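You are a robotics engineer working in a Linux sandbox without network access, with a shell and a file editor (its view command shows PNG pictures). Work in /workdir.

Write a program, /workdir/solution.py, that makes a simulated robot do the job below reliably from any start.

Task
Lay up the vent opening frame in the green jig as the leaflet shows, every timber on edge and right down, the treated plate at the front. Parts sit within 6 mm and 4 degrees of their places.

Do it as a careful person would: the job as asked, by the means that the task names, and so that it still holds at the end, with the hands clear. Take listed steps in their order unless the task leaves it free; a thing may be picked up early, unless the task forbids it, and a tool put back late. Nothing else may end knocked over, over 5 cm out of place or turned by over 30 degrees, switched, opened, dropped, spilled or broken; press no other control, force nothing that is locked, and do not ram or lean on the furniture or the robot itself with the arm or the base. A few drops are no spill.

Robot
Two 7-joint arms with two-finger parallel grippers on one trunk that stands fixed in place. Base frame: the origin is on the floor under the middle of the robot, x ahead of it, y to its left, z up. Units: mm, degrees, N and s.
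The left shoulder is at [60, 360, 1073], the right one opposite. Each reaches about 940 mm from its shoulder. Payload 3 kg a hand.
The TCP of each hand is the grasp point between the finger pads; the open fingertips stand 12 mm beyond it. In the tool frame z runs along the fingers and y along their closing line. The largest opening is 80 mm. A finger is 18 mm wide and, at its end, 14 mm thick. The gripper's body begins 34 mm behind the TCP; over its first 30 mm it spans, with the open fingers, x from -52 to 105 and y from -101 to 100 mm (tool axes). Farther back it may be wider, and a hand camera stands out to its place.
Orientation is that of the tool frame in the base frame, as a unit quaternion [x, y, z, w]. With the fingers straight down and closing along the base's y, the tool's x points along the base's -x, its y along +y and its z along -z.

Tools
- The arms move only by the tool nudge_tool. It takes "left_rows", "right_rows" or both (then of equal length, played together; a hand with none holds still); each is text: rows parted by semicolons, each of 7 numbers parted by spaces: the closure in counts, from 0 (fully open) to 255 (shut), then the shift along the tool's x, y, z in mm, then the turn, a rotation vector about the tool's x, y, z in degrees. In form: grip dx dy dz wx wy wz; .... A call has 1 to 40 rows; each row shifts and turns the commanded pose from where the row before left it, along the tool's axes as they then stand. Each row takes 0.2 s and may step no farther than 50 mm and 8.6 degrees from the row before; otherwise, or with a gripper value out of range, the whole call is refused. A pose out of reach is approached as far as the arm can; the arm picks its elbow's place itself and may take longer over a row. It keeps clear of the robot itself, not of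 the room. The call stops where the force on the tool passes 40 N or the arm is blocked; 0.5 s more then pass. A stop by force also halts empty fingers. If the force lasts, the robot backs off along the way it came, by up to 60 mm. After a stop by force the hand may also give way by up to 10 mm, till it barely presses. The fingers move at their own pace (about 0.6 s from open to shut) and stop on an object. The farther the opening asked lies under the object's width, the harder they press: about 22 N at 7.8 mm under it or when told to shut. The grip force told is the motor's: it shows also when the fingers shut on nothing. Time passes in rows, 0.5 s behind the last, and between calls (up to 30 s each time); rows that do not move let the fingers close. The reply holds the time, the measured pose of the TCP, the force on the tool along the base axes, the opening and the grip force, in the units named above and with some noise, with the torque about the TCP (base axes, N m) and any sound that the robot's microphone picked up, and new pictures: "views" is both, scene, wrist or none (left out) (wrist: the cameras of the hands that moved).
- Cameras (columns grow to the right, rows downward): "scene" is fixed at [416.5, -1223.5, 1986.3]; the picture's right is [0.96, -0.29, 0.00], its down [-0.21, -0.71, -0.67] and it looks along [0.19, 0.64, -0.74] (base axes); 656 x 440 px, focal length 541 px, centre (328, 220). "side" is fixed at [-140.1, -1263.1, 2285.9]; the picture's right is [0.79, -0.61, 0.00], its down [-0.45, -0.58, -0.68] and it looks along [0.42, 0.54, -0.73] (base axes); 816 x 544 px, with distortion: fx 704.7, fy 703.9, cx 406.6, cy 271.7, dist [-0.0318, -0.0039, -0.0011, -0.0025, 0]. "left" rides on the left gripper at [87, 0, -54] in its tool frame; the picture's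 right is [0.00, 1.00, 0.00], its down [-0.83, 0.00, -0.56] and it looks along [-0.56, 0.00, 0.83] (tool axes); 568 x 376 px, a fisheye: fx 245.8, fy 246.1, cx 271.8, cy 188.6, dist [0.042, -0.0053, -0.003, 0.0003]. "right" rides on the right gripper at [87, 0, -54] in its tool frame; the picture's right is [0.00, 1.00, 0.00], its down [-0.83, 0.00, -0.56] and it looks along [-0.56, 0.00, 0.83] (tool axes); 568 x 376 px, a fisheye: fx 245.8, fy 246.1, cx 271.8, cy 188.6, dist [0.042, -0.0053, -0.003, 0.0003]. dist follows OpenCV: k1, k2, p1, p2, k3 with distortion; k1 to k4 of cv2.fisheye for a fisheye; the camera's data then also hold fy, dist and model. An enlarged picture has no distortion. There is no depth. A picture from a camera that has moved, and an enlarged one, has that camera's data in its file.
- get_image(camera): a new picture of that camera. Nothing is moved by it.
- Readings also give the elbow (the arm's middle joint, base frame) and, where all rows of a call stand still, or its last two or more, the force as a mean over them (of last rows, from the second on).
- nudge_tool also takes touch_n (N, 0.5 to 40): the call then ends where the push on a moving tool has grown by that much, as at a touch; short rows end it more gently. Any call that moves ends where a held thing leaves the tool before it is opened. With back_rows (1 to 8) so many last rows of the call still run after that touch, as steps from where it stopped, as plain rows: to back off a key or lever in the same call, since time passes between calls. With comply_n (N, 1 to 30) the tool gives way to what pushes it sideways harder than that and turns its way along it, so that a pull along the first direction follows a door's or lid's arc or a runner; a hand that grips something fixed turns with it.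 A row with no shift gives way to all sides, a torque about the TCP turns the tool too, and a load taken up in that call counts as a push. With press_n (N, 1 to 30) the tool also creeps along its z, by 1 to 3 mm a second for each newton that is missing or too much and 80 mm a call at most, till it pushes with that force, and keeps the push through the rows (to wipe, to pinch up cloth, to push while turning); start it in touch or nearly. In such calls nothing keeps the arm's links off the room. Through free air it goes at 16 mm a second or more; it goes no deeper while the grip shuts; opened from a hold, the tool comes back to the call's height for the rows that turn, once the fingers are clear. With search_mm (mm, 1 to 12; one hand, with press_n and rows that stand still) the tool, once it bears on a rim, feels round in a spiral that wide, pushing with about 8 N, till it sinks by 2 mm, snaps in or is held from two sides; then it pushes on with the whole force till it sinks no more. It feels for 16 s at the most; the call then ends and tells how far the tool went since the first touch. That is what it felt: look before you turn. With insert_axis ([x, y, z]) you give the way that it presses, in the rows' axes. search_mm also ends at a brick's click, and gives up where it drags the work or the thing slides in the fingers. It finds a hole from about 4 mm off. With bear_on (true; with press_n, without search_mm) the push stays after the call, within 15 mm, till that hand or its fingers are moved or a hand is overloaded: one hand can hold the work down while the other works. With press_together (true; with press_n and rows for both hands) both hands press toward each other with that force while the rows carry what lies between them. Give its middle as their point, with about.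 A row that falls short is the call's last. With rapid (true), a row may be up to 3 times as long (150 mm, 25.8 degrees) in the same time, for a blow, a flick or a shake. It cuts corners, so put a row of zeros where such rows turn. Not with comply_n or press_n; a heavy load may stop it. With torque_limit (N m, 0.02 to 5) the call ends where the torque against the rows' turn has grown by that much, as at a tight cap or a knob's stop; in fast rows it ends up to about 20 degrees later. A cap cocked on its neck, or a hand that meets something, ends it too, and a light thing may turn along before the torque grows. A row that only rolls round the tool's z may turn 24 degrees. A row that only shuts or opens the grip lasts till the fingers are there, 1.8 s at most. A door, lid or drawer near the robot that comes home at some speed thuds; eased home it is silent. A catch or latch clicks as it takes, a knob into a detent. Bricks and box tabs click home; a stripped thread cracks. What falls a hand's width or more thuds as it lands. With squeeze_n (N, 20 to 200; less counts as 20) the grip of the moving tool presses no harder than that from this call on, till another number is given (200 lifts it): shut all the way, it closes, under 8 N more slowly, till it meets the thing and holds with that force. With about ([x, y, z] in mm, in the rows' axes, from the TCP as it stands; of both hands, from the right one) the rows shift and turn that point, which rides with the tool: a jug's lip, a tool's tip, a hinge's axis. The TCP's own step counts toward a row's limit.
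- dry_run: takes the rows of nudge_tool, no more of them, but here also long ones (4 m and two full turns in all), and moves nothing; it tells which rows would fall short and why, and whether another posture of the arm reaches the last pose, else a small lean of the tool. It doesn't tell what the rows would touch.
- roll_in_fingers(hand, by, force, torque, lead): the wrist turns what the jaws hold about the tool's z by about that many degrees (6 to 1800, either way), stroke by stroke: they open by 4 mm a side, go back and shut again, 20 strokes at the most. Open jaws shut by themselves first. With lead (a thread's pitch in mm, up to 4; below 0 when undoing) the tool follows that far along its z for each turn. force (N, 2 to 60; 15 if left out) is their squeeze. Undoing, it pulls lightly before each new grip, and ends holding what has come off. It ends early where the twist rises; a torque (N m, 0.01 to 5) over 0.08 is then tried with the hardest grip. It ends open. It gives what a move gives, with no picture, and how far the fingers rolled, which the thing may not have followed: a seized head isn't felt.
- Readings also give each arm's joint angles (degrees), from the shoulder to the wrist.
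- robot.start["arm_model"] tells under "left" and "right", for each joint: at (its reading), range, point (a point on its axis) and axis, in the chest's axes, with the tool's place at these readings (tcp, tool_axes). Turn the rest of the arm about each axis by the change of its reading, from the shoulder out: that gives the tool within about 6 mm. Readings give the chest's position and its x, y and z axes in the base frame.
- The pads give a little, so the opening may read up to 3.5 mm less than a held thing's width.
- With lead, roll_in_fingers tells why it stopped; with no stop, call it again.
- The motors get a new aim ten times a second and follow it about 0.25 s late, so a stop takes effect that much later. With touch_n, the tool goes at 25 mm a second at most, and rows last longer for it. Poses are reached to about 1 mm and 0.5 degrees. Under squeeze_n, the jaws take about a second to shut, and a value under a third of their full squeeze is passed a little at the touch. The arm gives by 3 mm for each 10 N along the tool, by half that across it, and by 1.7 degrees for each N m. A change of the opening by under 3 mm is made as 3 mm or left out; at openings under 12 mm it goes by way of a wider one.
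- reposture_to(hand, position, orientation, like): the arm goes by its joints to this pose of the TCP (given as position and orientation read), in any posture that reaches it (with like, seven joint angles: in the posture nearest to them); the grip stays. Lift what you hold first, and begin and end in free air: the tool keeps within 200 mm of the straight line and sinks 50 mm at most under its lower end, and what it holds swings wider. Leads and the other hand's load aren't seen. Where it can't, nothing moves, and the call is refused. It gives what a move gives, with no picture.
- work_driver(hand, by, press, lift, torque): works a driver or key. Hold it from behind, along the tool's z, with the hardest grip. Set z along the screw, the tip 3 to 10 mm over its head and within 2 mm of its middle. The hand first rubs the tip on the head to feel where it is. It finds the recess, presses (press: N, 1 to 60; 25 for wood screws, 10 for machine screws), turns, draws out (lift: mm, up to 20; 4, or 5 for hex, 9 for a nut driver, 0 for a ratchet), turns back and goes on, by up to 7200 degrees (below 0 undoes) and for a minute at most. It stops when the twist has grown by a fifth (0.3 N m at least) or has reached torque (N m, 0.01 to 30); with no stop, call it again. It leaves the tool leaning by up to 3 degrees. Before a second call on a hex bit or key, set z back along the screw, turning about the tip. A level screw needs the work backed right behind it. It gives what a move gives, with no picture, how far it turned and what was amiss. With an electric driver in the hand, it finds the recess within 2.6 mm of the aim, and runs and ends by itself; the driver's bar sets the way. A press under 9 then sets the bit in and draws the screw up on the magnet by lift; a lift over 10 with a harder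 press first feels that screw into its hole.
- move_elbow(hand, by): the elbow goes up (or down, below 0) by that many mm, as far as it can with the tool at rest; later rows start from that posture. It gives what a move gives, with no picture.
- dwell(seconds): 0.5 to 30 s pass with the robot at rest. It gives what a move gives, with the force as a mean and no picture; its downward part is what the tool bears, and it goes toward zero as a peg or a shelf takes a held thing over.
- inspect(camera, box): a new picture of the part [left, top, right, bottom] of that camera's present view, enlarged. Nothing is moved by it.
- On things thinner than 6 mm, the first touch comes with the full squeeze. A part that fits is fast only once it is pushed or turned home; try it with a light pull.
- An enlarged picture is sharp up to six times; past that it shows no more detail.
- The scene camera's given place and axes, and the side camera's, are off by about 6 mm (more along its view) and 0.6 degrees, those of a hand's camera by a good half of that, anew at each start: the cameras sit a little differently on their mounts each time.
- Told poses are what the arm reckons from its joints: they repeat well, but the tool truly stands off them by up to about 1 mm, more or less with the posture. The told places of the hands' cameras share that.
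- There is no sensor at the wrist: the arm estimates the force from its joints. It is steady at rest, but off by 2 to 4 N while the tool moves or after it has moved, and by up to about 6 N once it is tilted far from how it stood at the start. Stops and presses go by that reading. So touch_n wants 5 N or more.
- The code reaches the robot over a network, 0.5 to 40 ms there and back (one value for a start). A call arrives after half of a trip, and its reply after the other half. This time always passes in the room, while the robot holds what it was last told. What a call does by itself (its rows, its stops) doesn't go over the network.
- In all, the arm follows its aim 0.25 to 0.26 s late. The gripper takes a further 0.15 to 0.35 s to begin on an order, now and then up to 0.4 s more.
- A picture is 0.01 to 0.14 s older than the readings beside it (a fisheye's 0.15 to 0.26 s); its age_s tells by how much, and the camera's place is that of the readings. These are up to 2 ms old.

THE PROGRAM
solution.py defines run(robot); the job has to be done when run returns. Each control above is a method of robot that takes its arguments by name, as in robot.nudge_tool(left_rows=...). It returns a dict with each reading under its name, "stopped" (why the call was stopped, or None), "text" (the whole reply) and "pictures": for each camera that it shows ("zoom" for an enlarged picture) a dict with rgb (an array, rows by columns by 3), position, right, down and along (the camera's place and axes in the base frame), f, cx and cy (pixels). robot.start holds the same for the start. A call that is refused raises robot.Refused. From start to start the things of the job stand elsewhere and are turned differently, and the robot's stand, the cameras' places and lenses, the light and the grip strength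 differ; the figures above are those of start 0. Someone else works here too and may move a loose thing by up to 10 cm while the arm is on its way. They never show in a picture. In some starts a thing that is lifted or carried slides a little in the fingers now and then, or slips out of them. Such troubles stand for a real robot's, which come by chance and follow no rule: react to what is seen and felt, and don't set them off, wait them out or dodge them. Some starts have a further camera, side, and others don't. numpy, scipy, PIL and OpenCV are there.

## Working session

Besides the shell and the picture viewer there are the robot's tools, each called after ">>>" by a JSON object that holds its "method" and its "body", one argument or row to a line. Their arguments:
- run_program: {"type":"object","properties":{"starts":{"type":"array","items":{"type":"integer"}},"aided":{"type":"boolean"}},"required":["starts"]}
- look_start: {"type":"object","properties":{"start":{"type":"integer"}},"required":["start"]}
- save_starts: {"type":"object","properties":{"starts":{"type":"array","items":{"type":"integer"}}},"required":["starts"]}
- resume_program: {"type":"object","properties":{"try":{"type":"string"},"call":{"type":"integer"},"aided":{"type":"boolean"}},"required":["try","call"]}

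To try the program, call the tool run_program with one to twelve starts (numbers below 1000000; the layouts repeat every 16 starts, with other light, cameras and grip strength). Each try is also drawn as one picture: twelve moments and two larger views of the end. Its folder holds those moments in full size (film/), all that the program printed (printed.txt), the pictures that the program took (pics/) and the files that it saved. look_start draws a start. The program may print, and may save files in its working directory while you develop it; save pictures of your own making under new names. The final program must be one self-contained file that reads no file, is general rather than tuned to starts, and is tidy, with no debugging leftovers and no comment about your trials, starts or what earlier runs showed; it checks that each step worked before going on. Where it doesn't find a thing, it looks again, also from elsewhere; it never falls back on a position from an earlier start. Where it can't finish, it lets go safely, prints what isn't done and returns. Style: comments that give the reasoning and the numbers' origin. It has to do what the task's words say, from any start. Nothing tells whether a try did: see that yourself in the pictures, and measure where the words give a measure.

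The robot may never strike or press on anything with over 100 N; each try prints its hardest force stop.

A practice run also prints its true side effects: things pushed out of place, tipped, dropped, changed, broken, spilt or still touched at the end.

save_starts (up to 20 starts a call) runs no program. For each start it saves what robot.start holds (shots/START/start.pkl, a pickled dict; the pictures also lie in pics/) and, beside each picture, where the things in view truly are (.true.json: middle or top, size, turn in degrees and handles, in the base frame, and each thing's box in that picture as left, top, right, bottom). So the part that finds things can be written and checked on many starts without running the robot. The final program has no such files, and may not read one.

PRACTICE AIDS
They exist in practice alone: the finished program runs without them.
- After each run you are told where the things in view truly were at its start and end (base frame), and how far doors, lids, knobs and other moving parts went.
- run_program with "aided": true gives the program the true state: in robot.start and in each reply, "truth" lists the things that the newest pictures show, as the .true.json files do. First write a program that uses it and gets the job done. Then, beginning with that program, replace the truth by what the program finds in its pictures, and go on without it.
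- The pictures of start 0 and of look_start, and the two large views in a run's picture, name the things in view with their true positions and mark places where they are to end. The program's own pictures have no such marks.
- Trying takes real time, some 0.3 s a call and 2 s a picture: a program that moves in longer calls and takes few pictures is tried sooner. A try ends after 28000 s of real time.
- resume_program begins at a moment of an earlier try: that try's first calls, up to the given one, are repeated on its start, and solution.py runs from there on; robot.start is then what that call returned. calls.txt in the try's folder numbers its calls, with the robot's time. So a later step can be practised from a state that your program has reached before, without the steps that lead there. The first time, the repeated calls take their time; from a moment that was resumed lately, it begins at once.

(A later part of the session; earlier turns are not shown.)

```bash
cd /workdir; cat src/d_timbers.py src/e_arm.py
```

```text
# ---------------------------------------------------------------- finding timbers

CLEAR = 0.25                    # least clarity of a timber's edges for it to count as seen


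@functools.lru_cache(None)
def outline(kind, most=16):
    """Points along a timber's 12 edges, in its own frame; at most so many on each.

    With them come the edge's direction, the normals of its two faces and its chamfer.
    A cripple is a short length of 2x4 with its grain, and so its chamfers, upright.
    """
    half, grain, rows = Box.timber(kind).half, 2 if kind == "cripple" else 0, []
    for axis, s, t in itertools.product(range(3), (-1, 1), (-1, 1)):
        along, one, other = np.roll(np.eye(3), -axis, 0) * [[1], [s], [t]]
        reach = half[axis] - 7
        for u in np.linspace(-reach, reach, int(np.clip(reach / 7 * most / 16, most / 4, most))):
            rows.append([(one + other) * half + u * along, along, one, other,
                         np.full(3, CHAMFER * (axis == grain))])
    return np.array(rows).transpose(1, 0, 2)


def evidence(kind, p, R, views, blockers=(), only=slice(None)):
    """For each pose (p, R): the support that the views give each edge point, and its weight.

    The edges round the upper face count most: the others are often shaded or covered.
    """
    points, along, one, other, chamfer = (a[only] for a in outline(kind))
    turned = R.transpose(0, 2, 1)
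    points = (points - 0.4 * chamfer * (one + other)) @ turned + p[:, None]
    along, one, other = along @ turned, one @ turned, other @ turned
    total, count = 0.0, 0.0
    for view in views:
        sight = view.camera.p - points
        support, seen = view.support(points, along)
        seen &= ((sight * one).sum(-1) > 0) | ((sight * other).sum(-1) > 0)
        if blockers:
            # An edge that already belongs to a blocker can't be counted again.
            covered = hidden(points.reshape(-1, 3), view.camera.p, blockers, margin=3, skip=0)
            seen &= ~covered.reshape(seen.shape)
        total, count = total + support * seen, count + seen
    upper = np.maximum(one[..., 2], other[..., 2]) > 0.6
    return total / np.maximum(count, 1), np.minimum(count, 2) * np.where(upper, 0.5, 0.15)


def log_odds(support):
    """An edge that is seen speaks for a pose, and one that is missing strongly against it."""
    return np.log((support + 0.1) / 0.4)


def merit(kind, p, R, views, blockers=()):
    support, weight = evidence(kind, p, R, views, blockers)
    _, along, *_ = outline(kind)
    # The ends alone tell the kinds apart, so they weigh more than their length.
    stretch = np.where(along[:, 0] > 0, LENGTH[kind] / (along[:, 0] > 0).sum() * 4, 20.0)
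    return (log_odds(support) * weight * stretch).sum(-1)


def refine(timber, views, blockers=(), spans=(6, 4, 2.5), free=(0, 1, 2, 3, 4, 5), most=16):
    """Moves the timber till its edges lie on those in the views.

    Only the free ones of its six motions are fitted. Also returns the clarity (0 to 1) of
    the faintest of the four edges round its upper face; three of them must be in view.
    """
    points, along, one, other, chamfer = outline(timber.kind, most)
    pose, basis = timber.pose, np.eye(6)[list(free)]
    for span in spans:
        found, hits, looks = [], np.zeros(len(points)), np.zeros(len(points))
        upper = np.maximum(one @ pose.R[2], other @ pose.R[2]) > 0.6
        for view in views:
            sight = unit(pose.local(view.camera.p) - points)
            first, second = (sight * one).sum(1, keepdims=True), (sight * other).sum(1, keepdims=True)
            # A chamfer has two edges. Both are looked for together, if both can be seen.
            a, b = points - chamfer * other, points - chamfer * one
            bevel = first + second > 0
            a, b = np.where(bevel | (first > 0), a, b), np.where(bevel | (second > 0), b, a)
            seen = (np.maximum(first, second)[:, 0] > 0.03) & view.shows(pose.apply(a), blockers)
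            if not seen.any():
                continue
            way = along[seen] @ pose.R.T
            pixels, normal, offsets, slopes = view.slopes(pose.apply(a[seen]), way, span)
            twin = view.slopes(pose.apply(b[seen]), way, span)[3]
            strength = sum(np.sqrt(np.linalg.norm(s, axis=-1)) for s in (slopes, twin)) / 2
            shift, height = peaks(offsets, strength)
            sure = height ** 4 / (height ** 4 + FAINT ** 2)
            hits[seen] += sure
            looks[seen] += 1
            found.append((view, a[seen], pixels + shift[:, None] * normal,
                          normal * (sure * np.where(upper[seen], 1.0, 0.5))[:, None]))
        if not found:
            return timber, 0.0

        def residuals(x):
            moved = pose.nudged(x @ basis)
            return np.concatenate([((view.project(moved.apply(a)) - pixels) * normal).sum(1)
                                   for view, a, pixels, normal in found])

        pose = pose.nudged(robust_fit(residuals, np.zeros(len(basis)), span / 4, 0.1) @ basis)
    axis = abs(pose.R[2]).argmax()
    face = (one + other)[:, axis] * pose.R[2, axis] > 0
    if blockers:
        # A joint with a flush neighbour may hardly show, and is given the benefit of the doubt.
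        flush = distances(pose.apply(points + 5 * (one + other)) - 9 * Z, blockers) < 0
        hits = np.maximum(hits, 0.3 * looks * flush)
    edges = [face & ((one + other) @ way > 0) for i in range(3) if i != axis
             for way in (np.eye(3)[i], -np.eye(3)[i])]
    clarities = [hits[edge].sum() / looks[edge].sum() for edge in edges if looks[edge].sum() > 1]
    return timber.at(pose), min(clarities) if len(clarities) > 2 else 0.0


def straight_edges(views, region):
    """The straight edges within the region that several views agree on, best first.

    An edge in one view spans a plane; two such planes meet in a line, which the other
    views must bear out. Each comes as its two end points.
    """
    fans = []
    for view in views:
        gray = np.clip((view.log[..., 1:].mean(-1) - 2.5) * 80, 0, 255).astype(np.uint8)
        ends = cv2.createLineSegmentDetector(cv2.LSD_REFINE_STD, 0.8, 0.6, 1.0).detect(gray)[0]
        ends = np.zeros((0, 2, 2)) if ends is None else ends.reshape(-1, 2, 2)
        long = np.linalg.norm(ends[:, 0] - ends[:, 1], axis=1) > 22
        fans.append(unit(view.rays(ends[long & (view.free[view.index(ends.mean(1))] > 0)])))
    lines = []
    for (one, rays), (other, others) in itertools.permutations(zip(views, fans), 2):
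        normals = unit(np.cross(others[:, 0], others[:, 1]))
        depth = (normals @ (other.camera.p - one.camera.p)) / (rays @ normals.T + 1e-9)
        ends = one.camera.p + depth.transpose(0, 2, 1)[..., None] * rays[:, None]
        sight = unit(ends.mean(2) - other.camera.p)
        within = (sight[..., None, :] * others).sum(-1).min(-1) > (others[:, 0] * others[:, 1]).sum(-1)
        across = abs(unit(np.cross(rays[:, 0], rays[:, 1])) @ normals.T) < np.cos(np.radians(6))
        inside = (abs(region.pose.local(ends)) < region.half).all((-1, -2))
        level = abs(unit(ends[:, :, 1] - ends[:, :, 0])[..., 2]) < 0.7
        lines.append(ends[within & across & inside & level])
    lines = np.concatenate(lines)
    way = lines[:, 1:] - lines[:, :1]
    points = lines[:, :1] + np.linspace(0, 1, 10)[:, None] * way
    agreed = sum((support - 0.4) * seen for support, seen in
                 (view.support(points, unit(way)) for view in views)).mean(1)
    worth = agreed * np.sqrt(np.linalg.norm(way[:, 0], axis=1))
    kept = []
    while len(kept) < 150 and len(worth) and worth.max() > 1.5:
        start, end = lines[worth.argmax()]
        kept.append((start, end))
        beside = np.linalg.norm(np.cross(lines - start, unit(end - start)), axis=-1).max(1)
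        apart = np.linalg.norm(lines.mean(1) - (start + end) / 2, axis=1)
        worth[(beside < 6) & (apart < np.linalg.norm(end - start) / 2 + 10)] = 0
    return kept


def guesses(kind, start, end, views):
    """The best poses of a timber that has this line as one of its edges."""
    half, way, middle = Box.timber(kind).half, unit(end - start), (start + end) / 2
    side = unit(np.cross(Z, way))
    rolls = np.array([turn(way, a) for a in range(0, 360, 5)]) @ np.array([way, side, np.cross(way, side)]).T
    for axis in (0, 2) if kind == "cripple" else (0,):
        if np.linalg.norm(end - start) > 2 * half[axis] + 25:
            continue
        R = np.tile(np.roll(rolls, axis, 2), (2, 1, 1))
        corner = np.repeat(np.roll([[0, 1, 1], [0, -1, 1]], axis, 1), len(rolls), 0) * (half - 1)
        p = middle - (R @ corner[..., None])[..., 0]
        points, along, *_ = outline(kind)
        near = (along[:, axis] > 0) & (abs(points[:, axis]) < 60)
        support, weight = evidence(kind, p, R, views, only=near)
        score = ((support - 0.3) * weight).sum(1)
        score[p[:, 2] - abs(R[:, 2]) @ half < BENCH - 10] = -np.inf
        score[::18] *= 1.2      # most timbers end up on a face
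        for _ in range(3):
            k = score.argmax()
            if score[k] > 0:
                slid = p[k] + np.outer(np.arange(-half[axis], half[axis], 3.0), way)
                merits = merit(kind, slid, np.tile(R[k], (len(slid), 1, 1)), views)
                yield merits.max(), Pose(slid[merits.argmax()], R[k])
            score[np.linalg.norm(p - p[k], axis=1) < 15] = -np.inf


def by_outline(kinds, views, region, rest, up):
    """Guesses at timbers that lie level at the height rest, with their axis number up upright.

    The edges of all views are laid over each other in the plane of the upper face, and
    its rectangle is tried at every place and heading.
    """
    step, depth = 2.0, Box.timber("cripple").half[up]
    size = int(2 * np.linalg.norm(region.half[:2]) / step)
    span = (np.arange(size) - size / 2) * step
    grid = np.stack(np.meshgrid(span, span, [rest + 2 * depth]), -1)[:, :, 0]
    inside = (abs(grid[..., :2]) < region.half[:2]).all(-1)
    origin = np.append(region.pose.p[:2], 0)
    odds = np.zeros((TURNS, size, size), np.float32)
    for k in range(TURNS):
        seen = [view.support(grid[inside] + origin, turn(Z, 180 * k / TURNS) @ X) for view in views]
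        count = sum(free for _, free in seen)
        support = sum(support * free for support, free in seen) / np.maximum(count, 1)
        odds[k][inside] = log_odds(support) * np.minimum(count, 2)
    axes = np.roll(np.eye(3), 2 - up, 0)
    hits = []
    for heading in range(180):
        warp = cv2.getRotationMatrix2D((size / 2, size / 2), heading, 1)
        ways = [cv2.warpAffine(odds[round(a * TURNS / 180) % TURNS], warp, (size, size))
                for a in (heading, heading + 90)]
        for kind in set(kinds):
            half = np.rint((axes @ Box.timber(kind).half - 1)[:2] / step).astype(int)
            score = 0.0
            for i, way in enumerate(ways):
                window = np.where(np.arange(2) == i, 2 * half[i] - 3, 1)
                # As in merit, a short side counts for at least 80 mm.
                side = cv2.blur(way, tuple(window.tolist())) * max(half[i], 20)
                score = score + np.roll(side, half[1 - i], i) + np.roll(side, -half[1 - i], i)
            for _ in range(3):
                _, best, _, (u, v) = cv2.minMaxLoc(score)
                cv2.circle(score, (u, v), 12, 0, -1)
                R = turn(Z, heading)
                hits.append((best, kind, Pose(origin + R @ (span[u], span[v], rest + depth), R @ axes)))
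    return distinct(hits, 8)


def distinct(hits, most):
    """Of (score, kind, pose): for each kind, the best that aren't nearly the same place."""
    kept = {}
    for score, kind, pose in sorted(hits, key=lambda hit: -hit[0]):
        guess, others = Box.timber(kind, pose), kept.setdefault(kind, [])
        if score > 0 and len(others) < most and gaps([guess], FIXED).min() > -9 and not any(
                same_place(guess, other, 12) for other in others):
            others.append(guess)
    return [guess for others in kept.values() for guess in others]


def by_edges(kinds, views, region, known):
    """Guesses at timbers that lie anyhow, from their straight edges."""
    return distinct([(score, kind, pose) for a, b in straight_edges(views, region)
                     if gaps([Box(Pose((a + b) / 2), (0, 0, 0))], JIG + known).min() > 2
                     for kind in set(kinds) for score, pose in guesses(kind, a, b, views)
                     if gaps([Box.timber(kind, pose)], FIXED + known).min() > -9], 30)


def same_place(one, other, tolerance):
    apart = np.linalg.norm(one.corners()[:, None] - other.corners(), axis=-1)
    return apart.min(1).max() < tolerance


def levelled(timber, solids):
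    """The timber turned square onto its lowest face, at rest on what is under it."""
    R = timber.pose.R
    axis = abs(R[2]).argmax()
    up = R[:, axis] * np.sign(R[2, axis])
    square = turn(unit(np.cross(up, Z)), np.degrees(np.arccos(min(up[2], 1.0)))) @ R
    # The upper face is what was seen best, so its middle stays where it is.
    top = timber.pose.p + up * timber.half[axis]
    levels = [b.heights()[1] + 2 * timber.half[axis] for b in solids]
    top[2] = min(levels, key=lambda z: abs(z - top[2]))
    return timber.at(Pose(top - Z * timber.half[axis], square)), axis


def fits(guess, views, known):
    """The guess fitted freely and, if it is nearly level, also fitted as lying level."""
    free = refine(guess, views, JIG + known)[0] if not guess.level() else guess
    yield free
    level, axis = levelled(free, FIXED + known)
    if abs(free.pose.R[2]).max() > np.cos(np.radians(20)) and same_place(free, level, 30):
        yield refine(level, views, JIG + known, free=[(axis + 1) % 3, (axis + 2) % 3, axis + 3])[0]


def choose(candidates, kinds, views, known):
    """The best supported set of candidates that can all be there at once, and at rest."""
    # Treated wood has a greenness of 0.12 and more, plain wood of 0.04 at the most.
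    treated = {timber: greenness(timber, views) > 0.08 for timber in candidates}

    def worth(timber, others):
        gap = gaps([timber], FIXED + others)[0]
        level = timber.level()
        if gap.min() < -5 or treated[timber] != (timber.kind == "sole plate"):
            return 0.0
        borne = (gap < 5).sum() >= (1 if level else 2)
        return merit(timber.kind, timber.pose.p[None], timber.pose.R[None], views,
                     JIG + others)[0] * (1.0 if level else 0.9) * (1.0 if borne else 0.6)

    def greedy(power):
        found, total, rest = [], 0.0, candidates
        while True:
            taken = [t.kind for t in found]
            rest = [t for t in rest if taken.count(t.kind) < kinds.count(t.kind)]
            worths = np.array([worth(t, known + found) for t in rest])
            # A clear outline earns 0.7 for each mm of its length, one made of other edges 0.2.
            sizes = np.array([2 * LENGTH[t.kind] + 180 for t in rest])
            ranks = worths / sizes ** power * (worths > 0.25 * sizes)
< truncated lines 287-296 >
... search(kinds, views, region, known, fallen, hunches=()):
    """Finds timbers of these kinds in the region: standing on the bench or, if fallen, anyhow."""
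    hunches = [*hunches, *by_outline(kinds, views, region, BENCH, 2)]
    if fallen:
        hunches += by_edges(kinds, views, region, known)
    return choose([t for guess in hunches for t in fits(guess, views, known)], kinds, views, known)


def greenness(timber, views):
    """How much green stands out on the timber's upper face, whatever the light's warmth."""
    axis = abs(timber.pose.R[2]).argmax()
    points = np.outer(np.linspace(-0.8, 0.8, 15) * timber.half[0], X)
    points[:, axis] = timber.half[axis] * np.sign(timber.pose.R[2, axis])
    points = timber.pose.apply(points)
    colours = np.concatenate([v.colours(v.project(points))[v.shows(points)] for v in views])
    return np.median(colours @ (-0.5, 1, -0.5)) if len(colours) else 0.0


def in_fingers(held, view, pushed):
    """Where a held timber sits now, from a view in the tool's frame, and how well that fits.

    The pads fix its side faces, so it can only have swung between them, or slid down, or
    up if it was pushed. This shows in the width and taper of its top face, which is some
    50 mm from the camera.
    """
    points, along, one, other, chamfer = outline(held.kind, 64)
    top = (np.maximum(one[:, 2], other[:, 2]) > 0) & (abs(points[:, 0]) < 150)
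    upward = one[:, 2:] > 0
    outer = (points - chamfer * np.where(upward, one, other))[top]
    inner = (points - chamfer * np.where(upward, other, one))[top]
    down = -held.pose.R[:, 2]

    def best(slides, swings, skews):
        # A little sideways play takes up what is left of the camera's mounting error.
        shifts = (np.outer(slides, down)[:, None] + np.outer(np.arange(-0.9, 1, 0.3), Y)).reshape(-1, 1, 3)
        found = []
        for swing, skew in itertools.product(swings, skews):
            swung = Pose(R=turn(Y, swing) @ turn(down, skew)) @ held.pose
            way = along[top] @ swung.R.T
            outline_seen, seen = view.support(swung.apply(outer) + shifts, way)
            chamfer_seen, _ = view.support(swung.apply(inner) + shifts, way)
            scores = ((2 * outline_seen + chamfer_seen) * seen).sum(1) / (3 * seen.sum(1) + 30)
            k = scores.argmax()
            found.append((scores[k] * (1 - abs(swing) / 60), shifts[k, 0] @ down, swing))
        return max(found)

    _, slide, swing = best(np.arange(-8 if pushed else -1, 24, 0.5), np.arange(-15, 15.1, 0.5), [0])
    score, slide, swing = best(slide + np.arange(-2, 2.1, 0.25), swing + np.arange(-2, 2.1, 0.2),
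                               np.arange(-0.6, 0.7, 0.2))
    return held.at((Pose(R=turn(Y, swing)) @ held.pose).shifted(slide * down)), score


# ---------------------------------------------------------------- the arms

class Mishap(Exception):
    """Things aren't as they were thought to be around this place: look there again."""

    def __init__(self, why, place):
        super().__init__(why)
        self.place = np.array(place, float)


class Stuck(Exception):
    """There is no way to go on."""


@functools.lru_cache(None)
def hand_parts(opening):
    """The hand in the tool's frame; its underside was measured by touch."""
    tips = [Box(Pose((0, side * (opening / 2 + 7), -11)), (9.5, 7, 11 + TIP)) for side in (-1, 1)]
    backs = [Box(Pose((0, side * (opening / 2 + 13), -12), turn(X, side * 12)), (10.5, 7, 23))
             for side in (-1, 1)]
    return tips + backs + [Box.spanning(-22, 22, -101, 101, -70, -34),      # body
                           Box.spanning(-52, 0, -101, 101, -70, -42),       # its cable socket
                           Box.spanning(72, 106, -35, 35, -70, -45),        # camera
                           Box.spanning(-60, 120, -105, 105, -150, -70),
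                           Box.spanning(-110, 110, -110, 110, -270, -150)]  # wrist


def hand_boxes(tool, opening):
    return [box.at(tool @ box.pose) for box in hand_parts(opening)]


def hand_room(tools, opening, solids):
    """For each pose of the tool, how far each part of the hand stays from the solids."""
    p, R, half = stacked(hand_parts(opening))
    places, axes = np.array([tool.p for tool in tools]), np.array([tool.R for tool in tools])
    parts = ((p @ axes.transpose(0, 2, 1) + places[:, None]).reshape(-1, 3),
             (axes[:, None] @ R).reshape(-1, 3, 3), np.tile(half, (len(tools), 1)))
    return clearance(parts, stacked(solids)).min(1).reshape(len(tools), -1)


class Arm:
    """One arm. Its poses are in the jig's frame, as this arm's own camera has found it."""

    def __init__(self, robot, name):
        self.robot, self.name = robot, name
        self.side = 1 if name == "left" else -1
        self.frame, self.error = Pose(), np.zeros(6)
        self.read(robot.start)
        self.aim = self.told    # the commanded pose, which the rows move on from
        self.opening = 80.0
        self.held = None        # the timber in the fingers, in the tool's frame

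    def read(self, reply):
        axes = Rotation.from_quat(reply[self.name + "_orientation"]).as_matrix()
        self.told = Pose(reply[self.name + "_position"], axes)
        self.width = reply[self.name + "_gripper_width"]
        self.force = np.array(reply[self.name + "_wrist_force"])
        self.joints = np.array(reply[self.name + "_joint angles"])

    @property
    def pose(self):
        return self.frame.inv() @ self.told

    @property
    def shoulder(self):
        return self.frame.local(SHOULDER[self.name])

    def twist(self, R):
        """The hand's turn about the vertical, counted the way in which the wrist has room."""
        M = R @ DOWN
        angle = np.degrees(np.arctan2(M[1, 0] - M[0, 1], M[0, 0] + M[1, 1]))
        return (135 - self.side * angle) % 360 - 135

    def reaches(self, pose):
        """Whether the arm gets there; the pose may hold several places."""
        way = pose.p - WRIST_BACK * pose.R[:, 2] - self.shoulder
        x, y, z = (way @ pose.R).T
        stretch = np.hypot(z, np.hypot(x, y) - WRIST_SIDE)
        if stretch.max() > WRIST_REACH or stretch.min() < WRIST_NEAR:
            return False
        last = -self.side * np.degrees(np.arctan2(way[..., 1], way[..., 0])) - self.twist(pose.R)
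        return LAST_JOINT[0] < last.min() and last.max() < LAST_JOINT[1]

    def between(self, one, other, part):
        """The pose part of the way from one to the other, never through the wrist's dead end."""
        swing = self.side * (self.twist(one.R) - self.twist(other.R))
        rest = turn_of(one.R.T @ turn(Z, -swing) @ other.R)
        return Pose(one.p + part * (other.p - one.p), turn(Z, part * swing) @ one.R @ turn(rest, part))

    def rows(self, poses, step, spin):
        """Rows through the poses, of step mm and spin degrees at most, easing in and out."""
        path = [self.aim] + [self.frame @ pose for pose in poses]
        marks = np.cumsum([0] + [
            max(np.linalg.norm(b.p - a.p) / step, 1e-3,
                2 * np.linalg.norm(turn_of(a.R.T @ self.between(a, b, 0.5).R)) / spin)
            for a, b in zip(path, path[1:])])
        count = int(np.ceil(marks[-1])) + 2 * (marks[-1] > 0.3)
        speeds = np.minimum(np.minimum(np.arange(count), np.arange(count)[::-1]) + 1, 3)
        rows, last = [], path[0]
        for mark in np.cumsum(speeds) / speeds.sum() * marks[-1]:
            k = min(np.searchsorted(marks, mark), len(poses))
            pose = self.between(path[k - 1], path[k], (mark - marks[k - 1]) / (marks[k] - marks[k - 1]))
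            change, last = last.inv() @ pose, pose
            rows.append([*change.p, *turn_of(change.R)])
        return rows

    def words(self, rows):
        closure = round(255 * (1 - self.opening / 80))
        text = "; ".join(f"{closure} " + " ".join(f"{v:.4f}" for v in row) for row in rows)
        return {self.name + "_rows": text}

    def play(self, rows, **options):
        """Runs the rows and tells whether they were stopped."""
        for i in range(0, len(rows), 40):
            reply = self.robot.nudge_tool(**self.words(rows[i:i + 40]), **options)
            self.read(reply)
            for row in rows[i:i + 40]:
                self.aim = self.aim.nudged(row)
            off = self.aim.inv() @ self.told
            twisted = np.linalg.norm(turn_of(off.R))
            # A stop, or a row out of reach, ends the call and leaves the aim about at the tool.
            stopped = reply["stopped"] or "out of reach" in reply["text"]
            if stopped or "press_n" in options or np.linalg.norm(off.p) > 8 or twisted > 4:
                self.aim = Pose(self.told.p, self.told.R if twisted > 1 else self.aim.R)
            if self.held and (self.width < 2 * self.held_half - 6 or "left the tool" in (reply["stopped"] or "")):
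                place, self.held = (self.pose @ self.held.pose).p, None
                raise Mishap("a timber slipped from the fingers", place)
            if stopped:
                return True
        return False

    def move(self, *poses, step=40.0, spin=7.5):
        """Goes through free air."""
        if self.play(self.rows(poses, step, spin)):
            raise Mishap("the arm was held up", self.pose.p)
        # A pose is met within 0.5 mm, so what stays over several moves is a slip of the aim.
        off = self.aim.inv() @ self.told
        self.aim = self.aim.nudged([*(0.5 * off.p), *(0.25 * turn_of(off.R))])

    def feel(self, *poses, force, step=5.0, spin=2.0):
        """Goes slowly and tells whether a push of this force has stopped it."""
        return self.play(self.rows(poses, step, spin), touch_n=force)

    def grip(self, opening):
        """Sets the fingers, and waits out their 0.75 s of delay and 0.6 s of travel."""
        if opening != self.opening:
            self.opening = opening
            self.play([np.zeros(6)] * 6)

    def drawn_in(self, pose):
        """The pose, moved toward the shoulder as far as it takes to come within reach."""
        inward = unit((self.shoulder - pose.p) * (1, 1, 0))
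        return next(filter(self.reaches, (pose.shifted(d * inward) for d in range(0, 400, 10))), pose)

    def travel(self, pose, height):
        """Takes the empty hand to the pose, by way of this height."""
        here = self.pose
        if np.linalg.norm((here.p - pose.p)[:2]) < 15 and abs(turn_of(here.R.T @ pose.R)).max() < 5:
            return self.move(pose)
        # A hand that leans far hangs lower than its fingers.
        height += max(p.p[2] - TIP - min(box.heights()[0] for box in hand_boxes(p, 80)) for p in (here, pose))
        up, over = (p.shifted(Z * max(height - p.p[2], 0)) for p in (here, pose))
        if here.p[2] < height:
            self.move(self.drawn_in(up))
        self.move(*(self.drawn_in(self.between(up, over, part)) for part in np.linspace(0.1, 1, 10)))
        if pose.p[2] < height:
            self.move(pose)

    def wound_up(self):
        """Near the shoulder, joints 1 and 3 line up and may wind against each other."""
        return abs(self.joints[[0, 2, 4]]).max() > 95

    def unwind(self):
        """Goes to the parking place by the joints, into a posture with room to all sides."""
        self.read(self.robot.reposture_to(hand=self.name, position=list(PARKING[self.name]),
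                                          orientation=[0, 1, 0, 0], like=POSTURE))
        self.aim = self.told

    def picture(self, box=WIDE, frame=None):
        # Pictures are up to 0.26 s old, so the arm must have stood for that long.
        self.play([np.zeros(6)] * 2)
        reply = self.robot.inspect(camera=self.name, box=box)
        return View(reply["pictures"]["zoom"], self.told.p, self.width,
                    frame or self.frame, self.error)

    def look(self, eye, points, height, weights=None):
        """A view of the points from the eye, or from as near to it as the arm reaches."""
        options, here = [], self.twist(self.pose.R)
        inward = unit((self.shoulder - eye) * (1, 1, 0))
        for pull, twist, lean in itertools.product(
                range(0, 400, 20), range(-30, 181, 30), range(-30, 31, 15)):
            R = turn(Z, -self.side * twist) @ DOWN @ turn(Y, lean)
            pose = Pose(eye + pull * inward - R @ MOUNT.p, R)
            if self.reaches(pose):
                u, v, w = (pose @ MOUNT).local(points).T
                # The wide picture, less its lower part, where the fingers are.
                shown = (abs(u) < 0.97 * w) & (v > -1.25 * w) & (v < 0.35 * w)
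                cost = pull + 0.2 * (abs(twist - here) + abs(lean))
                options.append((cost - 400 * np.average(shown, weights=weights), pose))
        if not options:
            raise Stuck(f"the {self.name} hand can't look at {np.round(eye)}")
        self.travel(min(options, key=lambda option: option[0])[1], height)
        return self.picture()

    def scan(self, eyes, points, height):
        """A view from each eye, turned toward those points that have been seen least so far."""
        views, seen = [], np.zeros(len(points))
        for eye in eyes:
            views.append(self.look(np.array(eye, float), points, height, 0.3 ** seen))
            seen += views[-1].shows(points)
        return views

    def take(self, timber):
        """Shuts the fingers on the timber. They centre it and square it up."""
        seat = self.pose.inv() @ timber.pose
        across = abs(seat.R[1]).argmax()
        self.grip(0.0)
        if abs(self.width - 2 * timber.half[across]) > 5:
            raise Mishap("the fingers didn't find the timber's sides", timber.pose.p)
        normal = seat.R[:, across] * np.sign(seat.R[1, across])
        square = turn(unit(np.cross(normal, Y)), np.degrees(np.arccos(min(normal[1], 1.0))))
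        self.held = timber.at(Pose(square @ seat.p * (1, 0, 1), square @ seat.R))
        self.held_half = timber.half[across]

    def check_hold(self, pushed=False):
        """Looks how the held timber sits in the fingers; tells by how many degrees it swung."""
        if self.held.kind == "cripple":
            return 0.0          # too short to swing, and for its edges to tell
        now, score = in_fingers(self.held, self.picture(CLOSE, self.told), pushed)
        swing = turn_of(now.pose.R @ self.held.pose.R.T)[1]
        # A true fit scores 0.3 and more, and errs by up to 1.5 mm and 1 degree.
        if score < 0.25 or (abs(swing) < 1.2 and np.linalg.norm(now.pose.p - self.held.pose.p) < 2):
            return 0.0
        self.held = now
        return swing

    def holding(self, pose):
        """The tool's pose that puts the held timber at this pose."""
        return pose @ self.held.pose.inv()

    def carried(self):
        return self.held.at(self.pose @ self.held.pose)

    def let_go(self, opening):
        timber, self.held = self.carried(), None
        self.grip(opening)
        return timber
```

```bash
cd /workdir; sed -n 280,300p src/d_timbers.py; cat src/f_plan.py src/f_strokes.py
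```

```text
        while True:
            taken = [t.kind for t in found]
            rest = [t for t in rest if taken.count(t.kind) < kinds.count(t.kind)]
            worths = np.array([worth(t, known + found) for t in rest])
            # A clear outline earns 0.7 for each mm of its length, one made of other edges 0.2.
            sizes = np.array([2 * LENGTH[t.kind] + 180 for t in rest])
            ranks = worths / sizes ** power * (worths > 0.25 * sizes)
            if not ranks.any():
                return total, found
            found.append(rest.pop(ranks.argmax()))
            total += worths[ranks.argmax()]

    # Longest first may join two timbers into one; clearest first may take a part for the whole.
    return max(greedy(0), greedy(1), key=lambda result: result[0])[1]


def search(kinds, views, region, known, fallen, hunches=()):
    """Finds timbers of these kinds in the region: standing on the bench or, if fallen, anyhow."""
    hunches = [*hunches, *by_outline(kinds, views, region, BENCH, 2)]
    if fallen:
        hunches += by_edges(kinds, views, region, known)

# ---------------------------------------------------------------- planning

DIP = 12.0                      # how deep an end is set in before it is pushed home
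SHORT = 27.0                    # room for an open finger between a timber and its neighbour
HEADROOM = 24.0                 # under a carried timber, which may slide in the fingers


class Slot:
    """A timber's place in the jig, and the way into it.

    The end that points toward goes in first, at the height entry, where the timber first
    meets something; it is then aside by so many mm from the wall that it comes to lie beside.
    """

    def __init__(self, step, kind, x, y, toward, beside, entry, aside):
        self.step, self.kind, self.toward, self.beside = step, kind, toward, beside
        self.entry, self.aside = entry, aside
        self.box = Box.timber(kind, Pose((x, y, HIGH / 2), np.array([toward, np.cross(Z, toward), Z]).T))
        self.shaft = Box(self.box.pose.shifted(HIGH * Z), self.box.half + (0, 0, HIGH - 5))
        # Leading by two dips keeps the other end a dip clear. A cripple's far end is free.
        self.tilt = 0.0 if kind == "cripple" else np.degrees(2 * DIP / LENGTH[kind])
        self.home = toward if kind == "cripple" else beside     # the way in which it can slide

    def posed(self, flip, roll, height, along=0.0, across=0.0, tilt=0.0):
        """The timber on its way in. It rolls toward the robot where the arm is too short."""
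        foot = self.box.pose.p * (1, 1, 0)
        pose = self.box.pose @ Pose(R=turn(Z, flip))
        pose = pose.turned(Y, -roll, foot - X * THICK / 2)
        pose = pose.turned(np.cross(Z, self.toward), tilt, foot + self.toward * self.box.half[0] + Z * DIP)
        return pose.shifted(Z * height + along * self.toward + across * self.beside)

    def holds(self, timber):
        """Whether the timber sits here: within 6 mm and 4 degrees, less what the eye may err."""
        seat = self.box.pose.inv() @ timber.pose
        return (timber.kind == self.kind and np.linalg.norm(seat.p) < 5
                and abs(np.diag(seat.R)).min() > np.cos(np.radians(3))
                and timber.heights()[1] < HIGH + 4)

    def lacks(self, timber):
        """How far the timber has yet to slide to be home; 0 if that wouldn't bring it here."""
        way = self.box.pose.p - timber.pose.p
        short = way @ self.home
        aligned = abs(np.diag(self.box.pose.R.T @ timber.pose.R)).min() > np.cos(np.radians(15))
        near = 0 < short < 60 and np.linalg.norm(way - short * self.home) < 7
        return short if timber.kind == self.kind and aligned and near else 0


# In the leaflet's order. The places follow from the jig, with 1 mm of play at every joint.
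SLOTS = [Slot(1, "sole plate", -162, 0, Y, -X, RIM, 0),
         Slot(2, "top plate", 162, 0, -Y, X, RIM, 3),
         Slot(3, "king stud", 0, -222, -X, -Y, HIGH, 3),
         Slot(3, "king stud", 0, 222, -X, Y, HIGH, 3),
         Slot(4, "header", 123, 0, -Y, X, HIGH, 4),
         Slot(5, "header", 84, 0, -Y, X, HIGH, 4),
         Slot(6, "jack stud", -39, 183, -X, Y, HIGH, 4),
         Slot(6, "jack stud", -39, -183, -X, -Y, HIGH, 4),
         Slot(7, "cripple", -107, 144, -X, Y, HIGH, 4),
         Slot(7, "cripple", -107, -144, -X, -Y, HIGH, 4),
         Slot(8, "cripple", -107, 0, -X, 0 * Y, HIGH, 0),
         Slot(9, "sill", -52, 0, -Y, -X, HIGH, 4)]
FRAME = [slot.box for slot in SLOTS]

Grasp = collections.namedtuple("Grasp", "cost tool opening")   # the tool in the timber's frame


class Carry(collections.namedtuple("Carry", "cost arm timber grasp goal slot flip roll short",
                                   defaults=(None, 0, 0, 0))):
    """A timber is lifted, and taken to above its slot or to a free spot."""

    def contact(self):
        return self.timber.pose @ self.grasp.tool

    def end(self):
        return self.goal.p

    def room(self):
        last = self.slot.posed(self.flip, self.roll, 0) if self.slot else self.goal
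        return (lift(self.timber) + hand_boxes(self.contact(), self.grasp.opening)
                + hand_boxes(last @ self.grasp.tool, self.grasp.opening))


def upright(timber):
    """The pose of the same timber, its axes relabelled so that z doesn't point down."""
    return timber.pose @ Pose(R=turn(X, 180 * (timber.pose.R[2, 2] < 0)))


def face_up(timber):
    """In the timber's frame, axes whose z stands on the face to grip it from, and its size in them.

    That is its top edge, but a cripple fits the jaws however it lies.
    """
    axis = abs(timber.pose.R[2]).argmax() if timber.kind == "cripple" else 2
    axes = np.roll(np.eye(3), axis - 2, 0) @ turn(X, 180 * (timber.pose.R[2, axis] < 0))
    return Pose(R=axes), abs(axes.T) @ timber.half


def lift(timber):
    """The room that it takes to lift the timber."""
    return [timber.shifted(height * Z) for height in (12, 40, 80)]


def grasps(arm, timber, solids):
    """The grasps by which the arm can lift the timber, cheapest first.

    A deep grip from straight above the middle is best. Leaning the hand and gripping off the
    middle gain reach.
    """
    face, half = face_up(timber)
    up = (timber.pose @ face).R[:, 2]
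    if up[2] < 0.55 or gaps(lift(timber), solids).min() < -4:
        return []
    found = []
    for across in np.flatnonzero(half[:2] < 38):
        width, length = 2 * half[across], 2 * half[1 - across]
        # The pads hold about 0.12 N m against swinging.
        offsets = [u for u in (0, -10, 10, -20, 20, -28, 28)
                   if abs(u) * LENGTH[timber.kind] * WEIGHT < 90 and abs(u) < length / 2 - 12]
        options = []
        for spin, lean, depth, offset in itertools.product(
                (0, 180), range(-30, 31, 5), (18, 12, 8, 4), offsets):
            tool = (face @ Pose(R=turn(Z, 90 * (1 - across) + spin))
                    @ Pose((offset, 0, half[2] - depth), DOWN @ turn(Y, lean)))
            pose = timber.pose @ tool
            if pose.R[2, 2] < -0.6 and arm.reaches(pose) and arm.reaches(pose.shifted(70 * Z)):
                cost = 0.4 * abs(lean) + abs(18 - depth) + 4 * max(12 - depth, 0) + 0.6 * abs(offset)
                options.append((cost + 0.1 * (width - THICK), tool, pose, pose.shifted(35 * up)))
        for play in (14, 9, 6):
            if not options:
                break
            opening = min(width + play, 80)
            costs, tools, poses, before = zip(*options)
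            room = np.minimum(hand_room(poses, opening, solids), hand_room(before, opening, solids))
            # The fingers' backs may ease a neighbour aside by a little, but their tips must fit.
            free = (room > (0.5, 0.5, -3, -3, 3, 3, 3, 3, 3)).all(1)
            free &= hand_room(poses, opening, [timber])[:, 4:].min(1) > 3
            found += [Grasp(costs[i] + 0.5 * (14 - play) + 3 * max(4 - room[i, 2:4].min(), 0),
                            tools[i], opening) for i in np.flatnonzero(free)]
            options = list(itertools.compress(options, ~free))
    return sorted(found, key=lambda grasp: grasp.cost)


def release_height(tool, solids, opening):
    """How far above this pose the hand must stay, as its fingers don't fit between timbers."""
    free = hand_room([tool.shifted(h * Z) for h in range(45)], opening, solids).min(1) > 2
    return free.argmax() if free.any() else np.inf


def effort(arm, timber, grasp, goal):
    """The cost of a grasp, and of carrying and turning the timber with it."""
    first, last = (arm.twist((pose @ grasp.tool).R) for pose in (timber.pose, goal))
    return (grasp.cost + 0.1 * abs(first - last) + 0.02 * abs(first)
            + 0.1 * np.linalg.norm(goal.p - timber.pose.p) + 0.03 * np.linalg.norm(goal.p - arm.shoulder))


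def into_slot(arm, timber, options, slot, solids):
    """The plans that take the timber straight to the slot, if that is free.

    Where a neighbour leaves no room for a finger, the timber is stood a finger's width short
    of its place, to be pushed home. Where there is no room for that either, its neighbours
    guide it down the last bit.
    """
    if gaps([slot.shaft], solids).min() < -4:
        return
    slides = gaps([slot.shaft.shifted(-SHORT * slot.home)], solids).min() > -4
    for grasp, flip in itertools.product(options, (0, 180)):
        opening = min(round(timber.at(Pose()).extent(grasp.tool.R[:, 1])) + 10, 80)
        for short, roll in itertools.product((0, SHORT)[:1 + slides],
                                             (0, 3, 6, 9, 12) if slot.toward[1] else (0,)):
            above, rest = (slot.posed(flip, roll, *place).shifted(-short * slot.home) for place in
                           ((HIGH + HEADROOM + 5, -4, -slot.aside, slot.tilt), (0,)))
            if arm.reaches(above @ grasp.tool) and arm.reaches(rest @ grasp.tool):
                drop = release_height(rest @ grasp.tool, solids, opening)
                if drop < (1 if slides else 30):
                    cost = effort(arm, timber, grasp, above) + 1.5 * roll + 0.5 * drop + 0.7 * short
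                    yield Carry(cost, arm, timber, grasp, above, slot, flip, roll, short)
                    break


def free_spots(timber, solids, area, helper):
    """Where the timber could be put down, each with a price; the nearer the helper arm the less.

    They lie on the bench beside the jig. If that is full, the vent block serves as a shelf.
    """
    face, half = face_up(timber)
    (x0, y0), (x1, y1) = area
    headings = (0, -15, 15, -30, 30, 90)
    places = [((x, y, BENCH), heading) for x in np.arange(x0, x1, 20) for y in np.arange(y0, y1, 15)
              for heading in headings if abs(y) > BOARD[1] + 30] + [((16, 0, RIM), 90)]
    spots = [timber.at(Pose(foot + half[2] * Z, turn(Z, heading)) @ face.inv()) for foot, heading in places]
    things = [solid for solid in solids if solid is not TABLE]
    room = np.concatenate([gaps(spots[i:i + 500], things).min(1) for i in range(0, len(spots), 500)])
    room[-1] = gaps(spots[-1:], [solid for solid in solids if solid not in FIXED]).min()
    # Within 740 mm of its shoulder, an arm takes a timber from straight above.
    middles = np.array([spot.pose.p for spot in spots])
    prices = 2 * np.maximum(np.linalg.norm((middles - helper.shoulder)[:, :2], axis=1) - 740, 0)
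    prices += 2 * np.maximum(35 - room, 0)
    prices[-1] += 150
    order = np.argsort(prices + 0.1 * np.linalg.norm(middles - timber.pose.p, axis=1))
    return [(prices[i], spots[i]) for i in order if room[i] > 14]


def onto_spots(arm, timber, options, spots, solids):
    """The plans that put the timber down on one of the spots."""
    for (price, spot), grasp, flip in itertools.product(spots, options[:12], (0, 180)):
        goal = spot.pose.turned(Z, flip, spot.pose.p)
        down = goal @ grasp.tool
        if (arm.reaches(down) and arm.reaches(down.shifted(130 * Z))
                and hand_room([down], grasp.opening, solids).min() > 4):
            yield Carry(price + effort(arm, timber, grasp, goal), arm, timber, grasp, goal)


def route(arm, timber, tool, goal, solids):
    """The timber's poses from where it is to above the goal, as low as is safe.

    It turns before it travels if it can: across the rows it has the most to rest on. To
    swing clear of the leaflet it may first have to be drawn toward the robot.
    """
    def raised(pose, level):
        return pose.shifted(Z * max(level - timber.at(pose).heights()[0], 0))

    def clear(one, other):
        tools = [arm.between(one @ tool, other @ tool, part) for part in np.linspace(0, 1, 25)]
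        sagging = [timber.at((t @ tool.inv()).shifted((9 - HEADROOM) * Z)) for t in tools]
        return (all(map(arm.reaches, tools)) and gaps(sagging, solids).min() > 8
                and hand_room(tools, width, solids).min() > 8)

    width = round(timber.at(Pose()).extent(tool.R[:, 1]))
    lowest = max(timber.heights()[0] + HEADROOM, BENCH + 2 * HEADROOM)
    levels = {round(max(solid.heights()[1] + HEADROOM, lowest)) for solid in solids}
    for level, pull, part in sorted(itertools.product(levels, (0, 70, 140), (0, 0.5, 1)),
                                    key=lambda way: way[0] + 0.8 * way[1] + way[2]):
        start, end = raised(timber.pose, level), raised(goal, level)
        back = start.shifted(-pull * X)
        middle = raised(Pose([*(back.p + part * (end.p - back.p))[:2], 0], end.R), level)
        if clear(back, middle) and clear(middle, end) and (not pull or clear(start, back)):
            return start, back, middle, end
    return None


# ---------------------------------------------------------------- strokes of the shut fingers

class Stroke(collections.namedtuple("Stroke", "cost arm timber path sweep press later",
                                    defaults=(None, ()))):
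    """The fingers go down to the path's first pose, feel for the timber at its second, and go on.

    The sweep shows the timber on its way. With press, they keep pushing down with so many N.
    Later is the room for the move that this one prepares.
    """

    def contact(self):
        return self.path[1]

    def end(self):
        return self.sweep[-1].pose.p

    def room(self):
        return [*self.sweep, *self.later] + [box for pose in self.path for box in hand_boxes(pose, 0)]


@functools.lru_cache(None)
def fingertip(lean, slant, spin, edge):
    """The tool's pose with the front (edge 1) or back (-1) of its shut tips at the origin.

    The hand leans toward x by lean, and toward y by slant.
    """
    R = turn(Y, lean) @ turn(X, -slant) @ DOWN
    return Pose(-R @ (-9 * edge, -14 * np.sign(-slant), TIP), R @ turn(Z, spin))


def first_free(arm, timber, options, solids):
    """Of (cost, frame, points, tip), the paths that the arm has reach and room for, cheapest first."""
    for cost, frame, points, tip in sorted(options, key=lambda option: option[0]):
        places, R = frame.apply(points + tip.p), frame.R @ tip.R
        places = np.vstack([places, places[[0, -1]] + 30 * Z, places[[0, -1]] + 70 * Z])
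        if arm.reaches(Pose(places, R)):
            path = [Pose(place, R) for place in places]
            if hand_room(path[:1], 0, [timber] + solids).min() > 2 and hand_room(path, 0, solids).min() > 2:
                yield cost, path[:-4]


class Section:
    """A fallen timber, seen along the edge over which it is to be tipped up.

    In the frame of that edge, x points outward, away from the timber, and z up. The timber
    has a roll of 0 when it lies flat, and of 90 when it stands.
    """

    def __init__(self, timber, side):
        R = timber.pose.R
        axis = int(timber.kind == "cripple" and abs(R[2, 1]) < abs(R[2, 0]))
        along, through, inward = R[:, axis], R[:, 1 - axis] * np.sign(R[2, 1 - axis]), side * R[:, 2]
        self.timber, self.reach, self.depth = timber, timber.half[axis], 2 * timber.half[1 - axis]
        out, up = unit(np.cross(along, Z)), unit(Z - along * along[2])
        out *= -np.sign(out @ inward)
        self.frame = Pose(timber.pose.p - (HIGH * inward + self.depth * through) / 2,
                          np.array([out, np.cross(up, out), up]).T)
        self.roll = np.degrees(np.arcsin(inward @ up))

    def rolled(self, roll, wall=np.inf):
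        """The flat timber's frame at this roll. Against a wall, its edge slides inward."""
        return Pose(X * min(wall - self.depth * np.sin(np.radians(roll)), 0), turn(Y, roll))

    def sweep(self, wall=np.inf):
        flat = (self.frame @ self.rolled(self.roll)).inv() @ self.timber.pose
        return [self.timber.at((self.frame @ self.rolled(roll, wall) @ flat).shifted(3 * Z))
                for roll in np.linspace(self.roll, 90, 5)[1:]]

    def leeway(self, x, z, way, solids):
        """How far the middle of this line along the timber can go, till both its halves are borne."""
        ys, steps = np.linspace(-1, 1, 41) * (self.reach - 3), np.arange(-4, 45, 2)
        points = lattice([x], ys, [z])[:, None] + steps[:, None] * way
        met = (distances(self.frame.apply(points.reshape(-1, 3)), solids) < 0).reshape(len(ys), -1)
        free = np.where(met.any(1), steps[met.argmax(1)] - 1, 200)
        # It comes to rest on the pair of points that leaves its middle the least way.
        (one, other), (first, second) = np.meshgrid(ys[:18], ys[-18:]), np.meshgrid(free[:18], free[-18:])
        return max(((first * other - second * one) / (other - one)).min(), 0)

    def places(self, most):
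        """Where along the timber the fingers may work, and how they may slant, with the cost."""
        return [(0.12 * abs(y) + 0.6 * abs(slant), y * Y, slant)
                for y in np.linspace(-most, most, 9) * (self.reach - 20) for slant in (0, -12, 12, -24, 24)]

    def rakes(self, sink):
        """The tips press on the upper face by its outer edge, and draw that down and outward.

        They follow the edge's arc, a little inside it so as to bear on it, till the timber
        falls onto its edge at a roll of 67 degrees. Pressing with three times its weight
        takes 1.2 mm a newton. It comes up between the gripper's body and the camera.
        An edge that doesn't rest on anything first sinks by so much.
        """
        press = 1.2 * WEIGHT * LENGTH[self.timber.kind]
        touch = self.rolled(self.roll + 0.8 * sink).apply((-10, 0, self.depth))
        arc = [turn(Y, angle) @ Z * (self.depth - inside) for angle, inside in
               ((9, 2.6 + 0.7 * press), (33, 6.4 + 0.3 * press), (64, 7.4))]
        points = np.array([touch + (14 + sink) * Z, touch, touch - press * Z,
                           *(point for point in arc if point[0] > touch[0] + 2),
                           (self.depth + 5, 0, arc[-1][2] + 3)]) - sink * Z
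        return [(cost, self.frame, points + aside, fingertip(8, slant, 0, -1))
                for cost, aside, slant in self.places(0.6)]

    def levers(self, wall):
        """The tips take the inner side up along its arc.

        They get under its corner if that is high enough. Otherwise they lift it by friction,
        bearing on the side by 3 mm, or by 5 where it lies flat.
        """
        steps = [(part, self.rolled(self.roll + part * (85 - self.roll), wall)) for part in np.linspace(0, 1, 8)]
        bear = 3 if self.roll > 20 else 5
        side = [pose.apply((bear * (1 - 0.4 * part) - HIGH, 0, self.depth - 14 + min(12 * part, 4)))
                for part, pose in steps]
        under = [pose.apply((1 - HIGH, 0, 1)) + (3.5, 0, 3 * part - 10) for part, pose in steps]
        options = []
        for extra, arc, lead in ((12, side, bear), (0, under, 1.5))[:1 + (self.roll > 25)]:
            points = np.array([arc[0] - (lead + 5) * X, arc[0] - lead * X, *arc, arc[-1] + (-3, 0, 15)])
            options += [(extra + cost + 0.4 * abs(lean - 10), self.frame, points + aside,
                         fingertip(-lean, slant, spin, 1))
                        for cost, aside, slant in self.places(0.95)
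                        for lean in (4, 10, 20, 30) for spin in (0, 180)]
        return options


def tippings(arm, timber, solids):
    """The strokes that stand a fallen timber up; the less sure, the more they cost.

    A rake wants free room on the outer side, and something there to land on. A lever wants a
    wall on that side, unless the timber is already a third of the way up.
    """
    for section in (Section(timber, side) for side in (-1, 1)):
        if not -10 < section.roll < 84:
            continue
        x, _, z = section.rolled(section.roll).apply((0, 0, section.depth - CHAMFER))
        gap = section.leeway(x, max(z - 5, 12), X, solids)
        ways = []
        if section.roll < 50:
            sink, land = (section.leeway(x, 0, -Z, solids) for x in (-2, section.depth - 8))
            squeeze = max(-gaps(section.sweep(), solids).min() - 3, 0)
            doubt = min(2 * sink, 60) + min(1.5 * abs(land - sink), 50) + 3 * squeeze + 20 * (squeeze > 0)
            ways.append((doubt, section.rakes(min(sink, 16)), section.sweep()))
        if gap < 5 or section.roll > 22:
            squeeze = max(-gaps(section.sweep(x + gap), solids).min() - 4, 0)
            doubt = 10 * (section.roll < 20) + (gap >= 5) * max(70 - 1.5 * section.roll, 0) + 4 * squeeze
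            ways.append((doubt, section.levers(x + gap), section.sweep(x + gap)))
        for doubt, options, sweep in ways:
            for cost, path in itertools.islice(first_free(arm, timber, options, solids), 4):
                yield Stroke(doubt + cost, arm, timber, path, sweep)


def pushes(arm, timber, way, travel, solids):
    """The strokes that push a standing timber so far from behind, as low as the hand can."""
    face = timber.half[abs(way @ timber.pose.R).argmax()]
    frame = Pose(np.append(timber.pose.p[:2], timber.heights()[0]) - way * face,
                 np.array([way, np.cross(Z, way), Z]).T)
    options = [(height + 3 * lean + abs(aside), frame, lattice((-7, 0, travel), [aside], [height]),
                fingertip(-lean, 0, spin, 1))
               for height in range(20, 70, 4) for lean in (0, 8, 16) for aside in (0, 6, -6) for spin in (0, 180)]
    for cost, path in itertools.islice(first_free(arm, timber, options, solids), 1):
        yield Stroke(cost / 4, arm, timber, path, [timber.shifted(travel * way)])


def drags(arm, timber, way, travel, solids):
    """The strokes that drag a timber so far by pressing on its upper face.

    The tips hold on wood with a friction of 1.0, and wood on the bench with 0.43.
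    """
    axis = abs(timber.pose.R[2]).argmax()
    up = timber.pose.R[:, axis] * np.sign(timber.pose.R[2, axis])
    lengthwise = abs(way @ timber.pose.R[:, 0]) > 0.7
    options = []
    for part, heading, lean in itertools.product((0, -0.5, 0.5, -0.85, 0.85)[:1 + 4 * lengthwise],
                                                 (0, 90, 180, 270), (0, -15, 15, -30, 30)):
        top = timber.pose.apply(X * part * (timber.half[0] - 20)) + up * timber.half[axis]
        frame = Pose(top, turn(Z, timber.pose.heading() + heading))
        points = np.array([14 * Z, 0 * Z, travel * way]) @ frame.R
        options.append((20 * abs(part) + 0.5 * abs(lean), frame, points, fingertip(lean, 0, 0, np.sign(lean))))
    for cost, path in itertools.islice(first_free(arm, timber, options, solids), 1):
        yield Stroke(cost, arm, timber, path, [timber.shifted(travel * way)],
                     4 + 1.5 * WEIGHT * LENGTH[timber.kind])


def shifts(timber, solids):
    """The ways, along and across the timber, and the distances by which it is free to slide."""
    for heading in (0, 90, 180, 270):
        way = turn(Z, timber.pose.heading() + heading) @ X
        if heading % 180 == 0:      # with one end propped up, it slides up over its prop
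            way = max(way, timber.pose.R[:, 0] * np.sign(way @ timber.pose.R[:, 0]), key=lambda v: v[2])
        travels = np.arange(4, 170, 4)
        blocked = gaps([timber.shifted(travel * way + 4 * Z) for travel in travels], solids).min(1) < -1
        most = travels[blocked.argmax()] - 2 if blocked.any() else 160
        for travel in {min(travel, most) for travel in (20, 45, 80, 160)}:
            if travel > 4:
                yield way, travel
```

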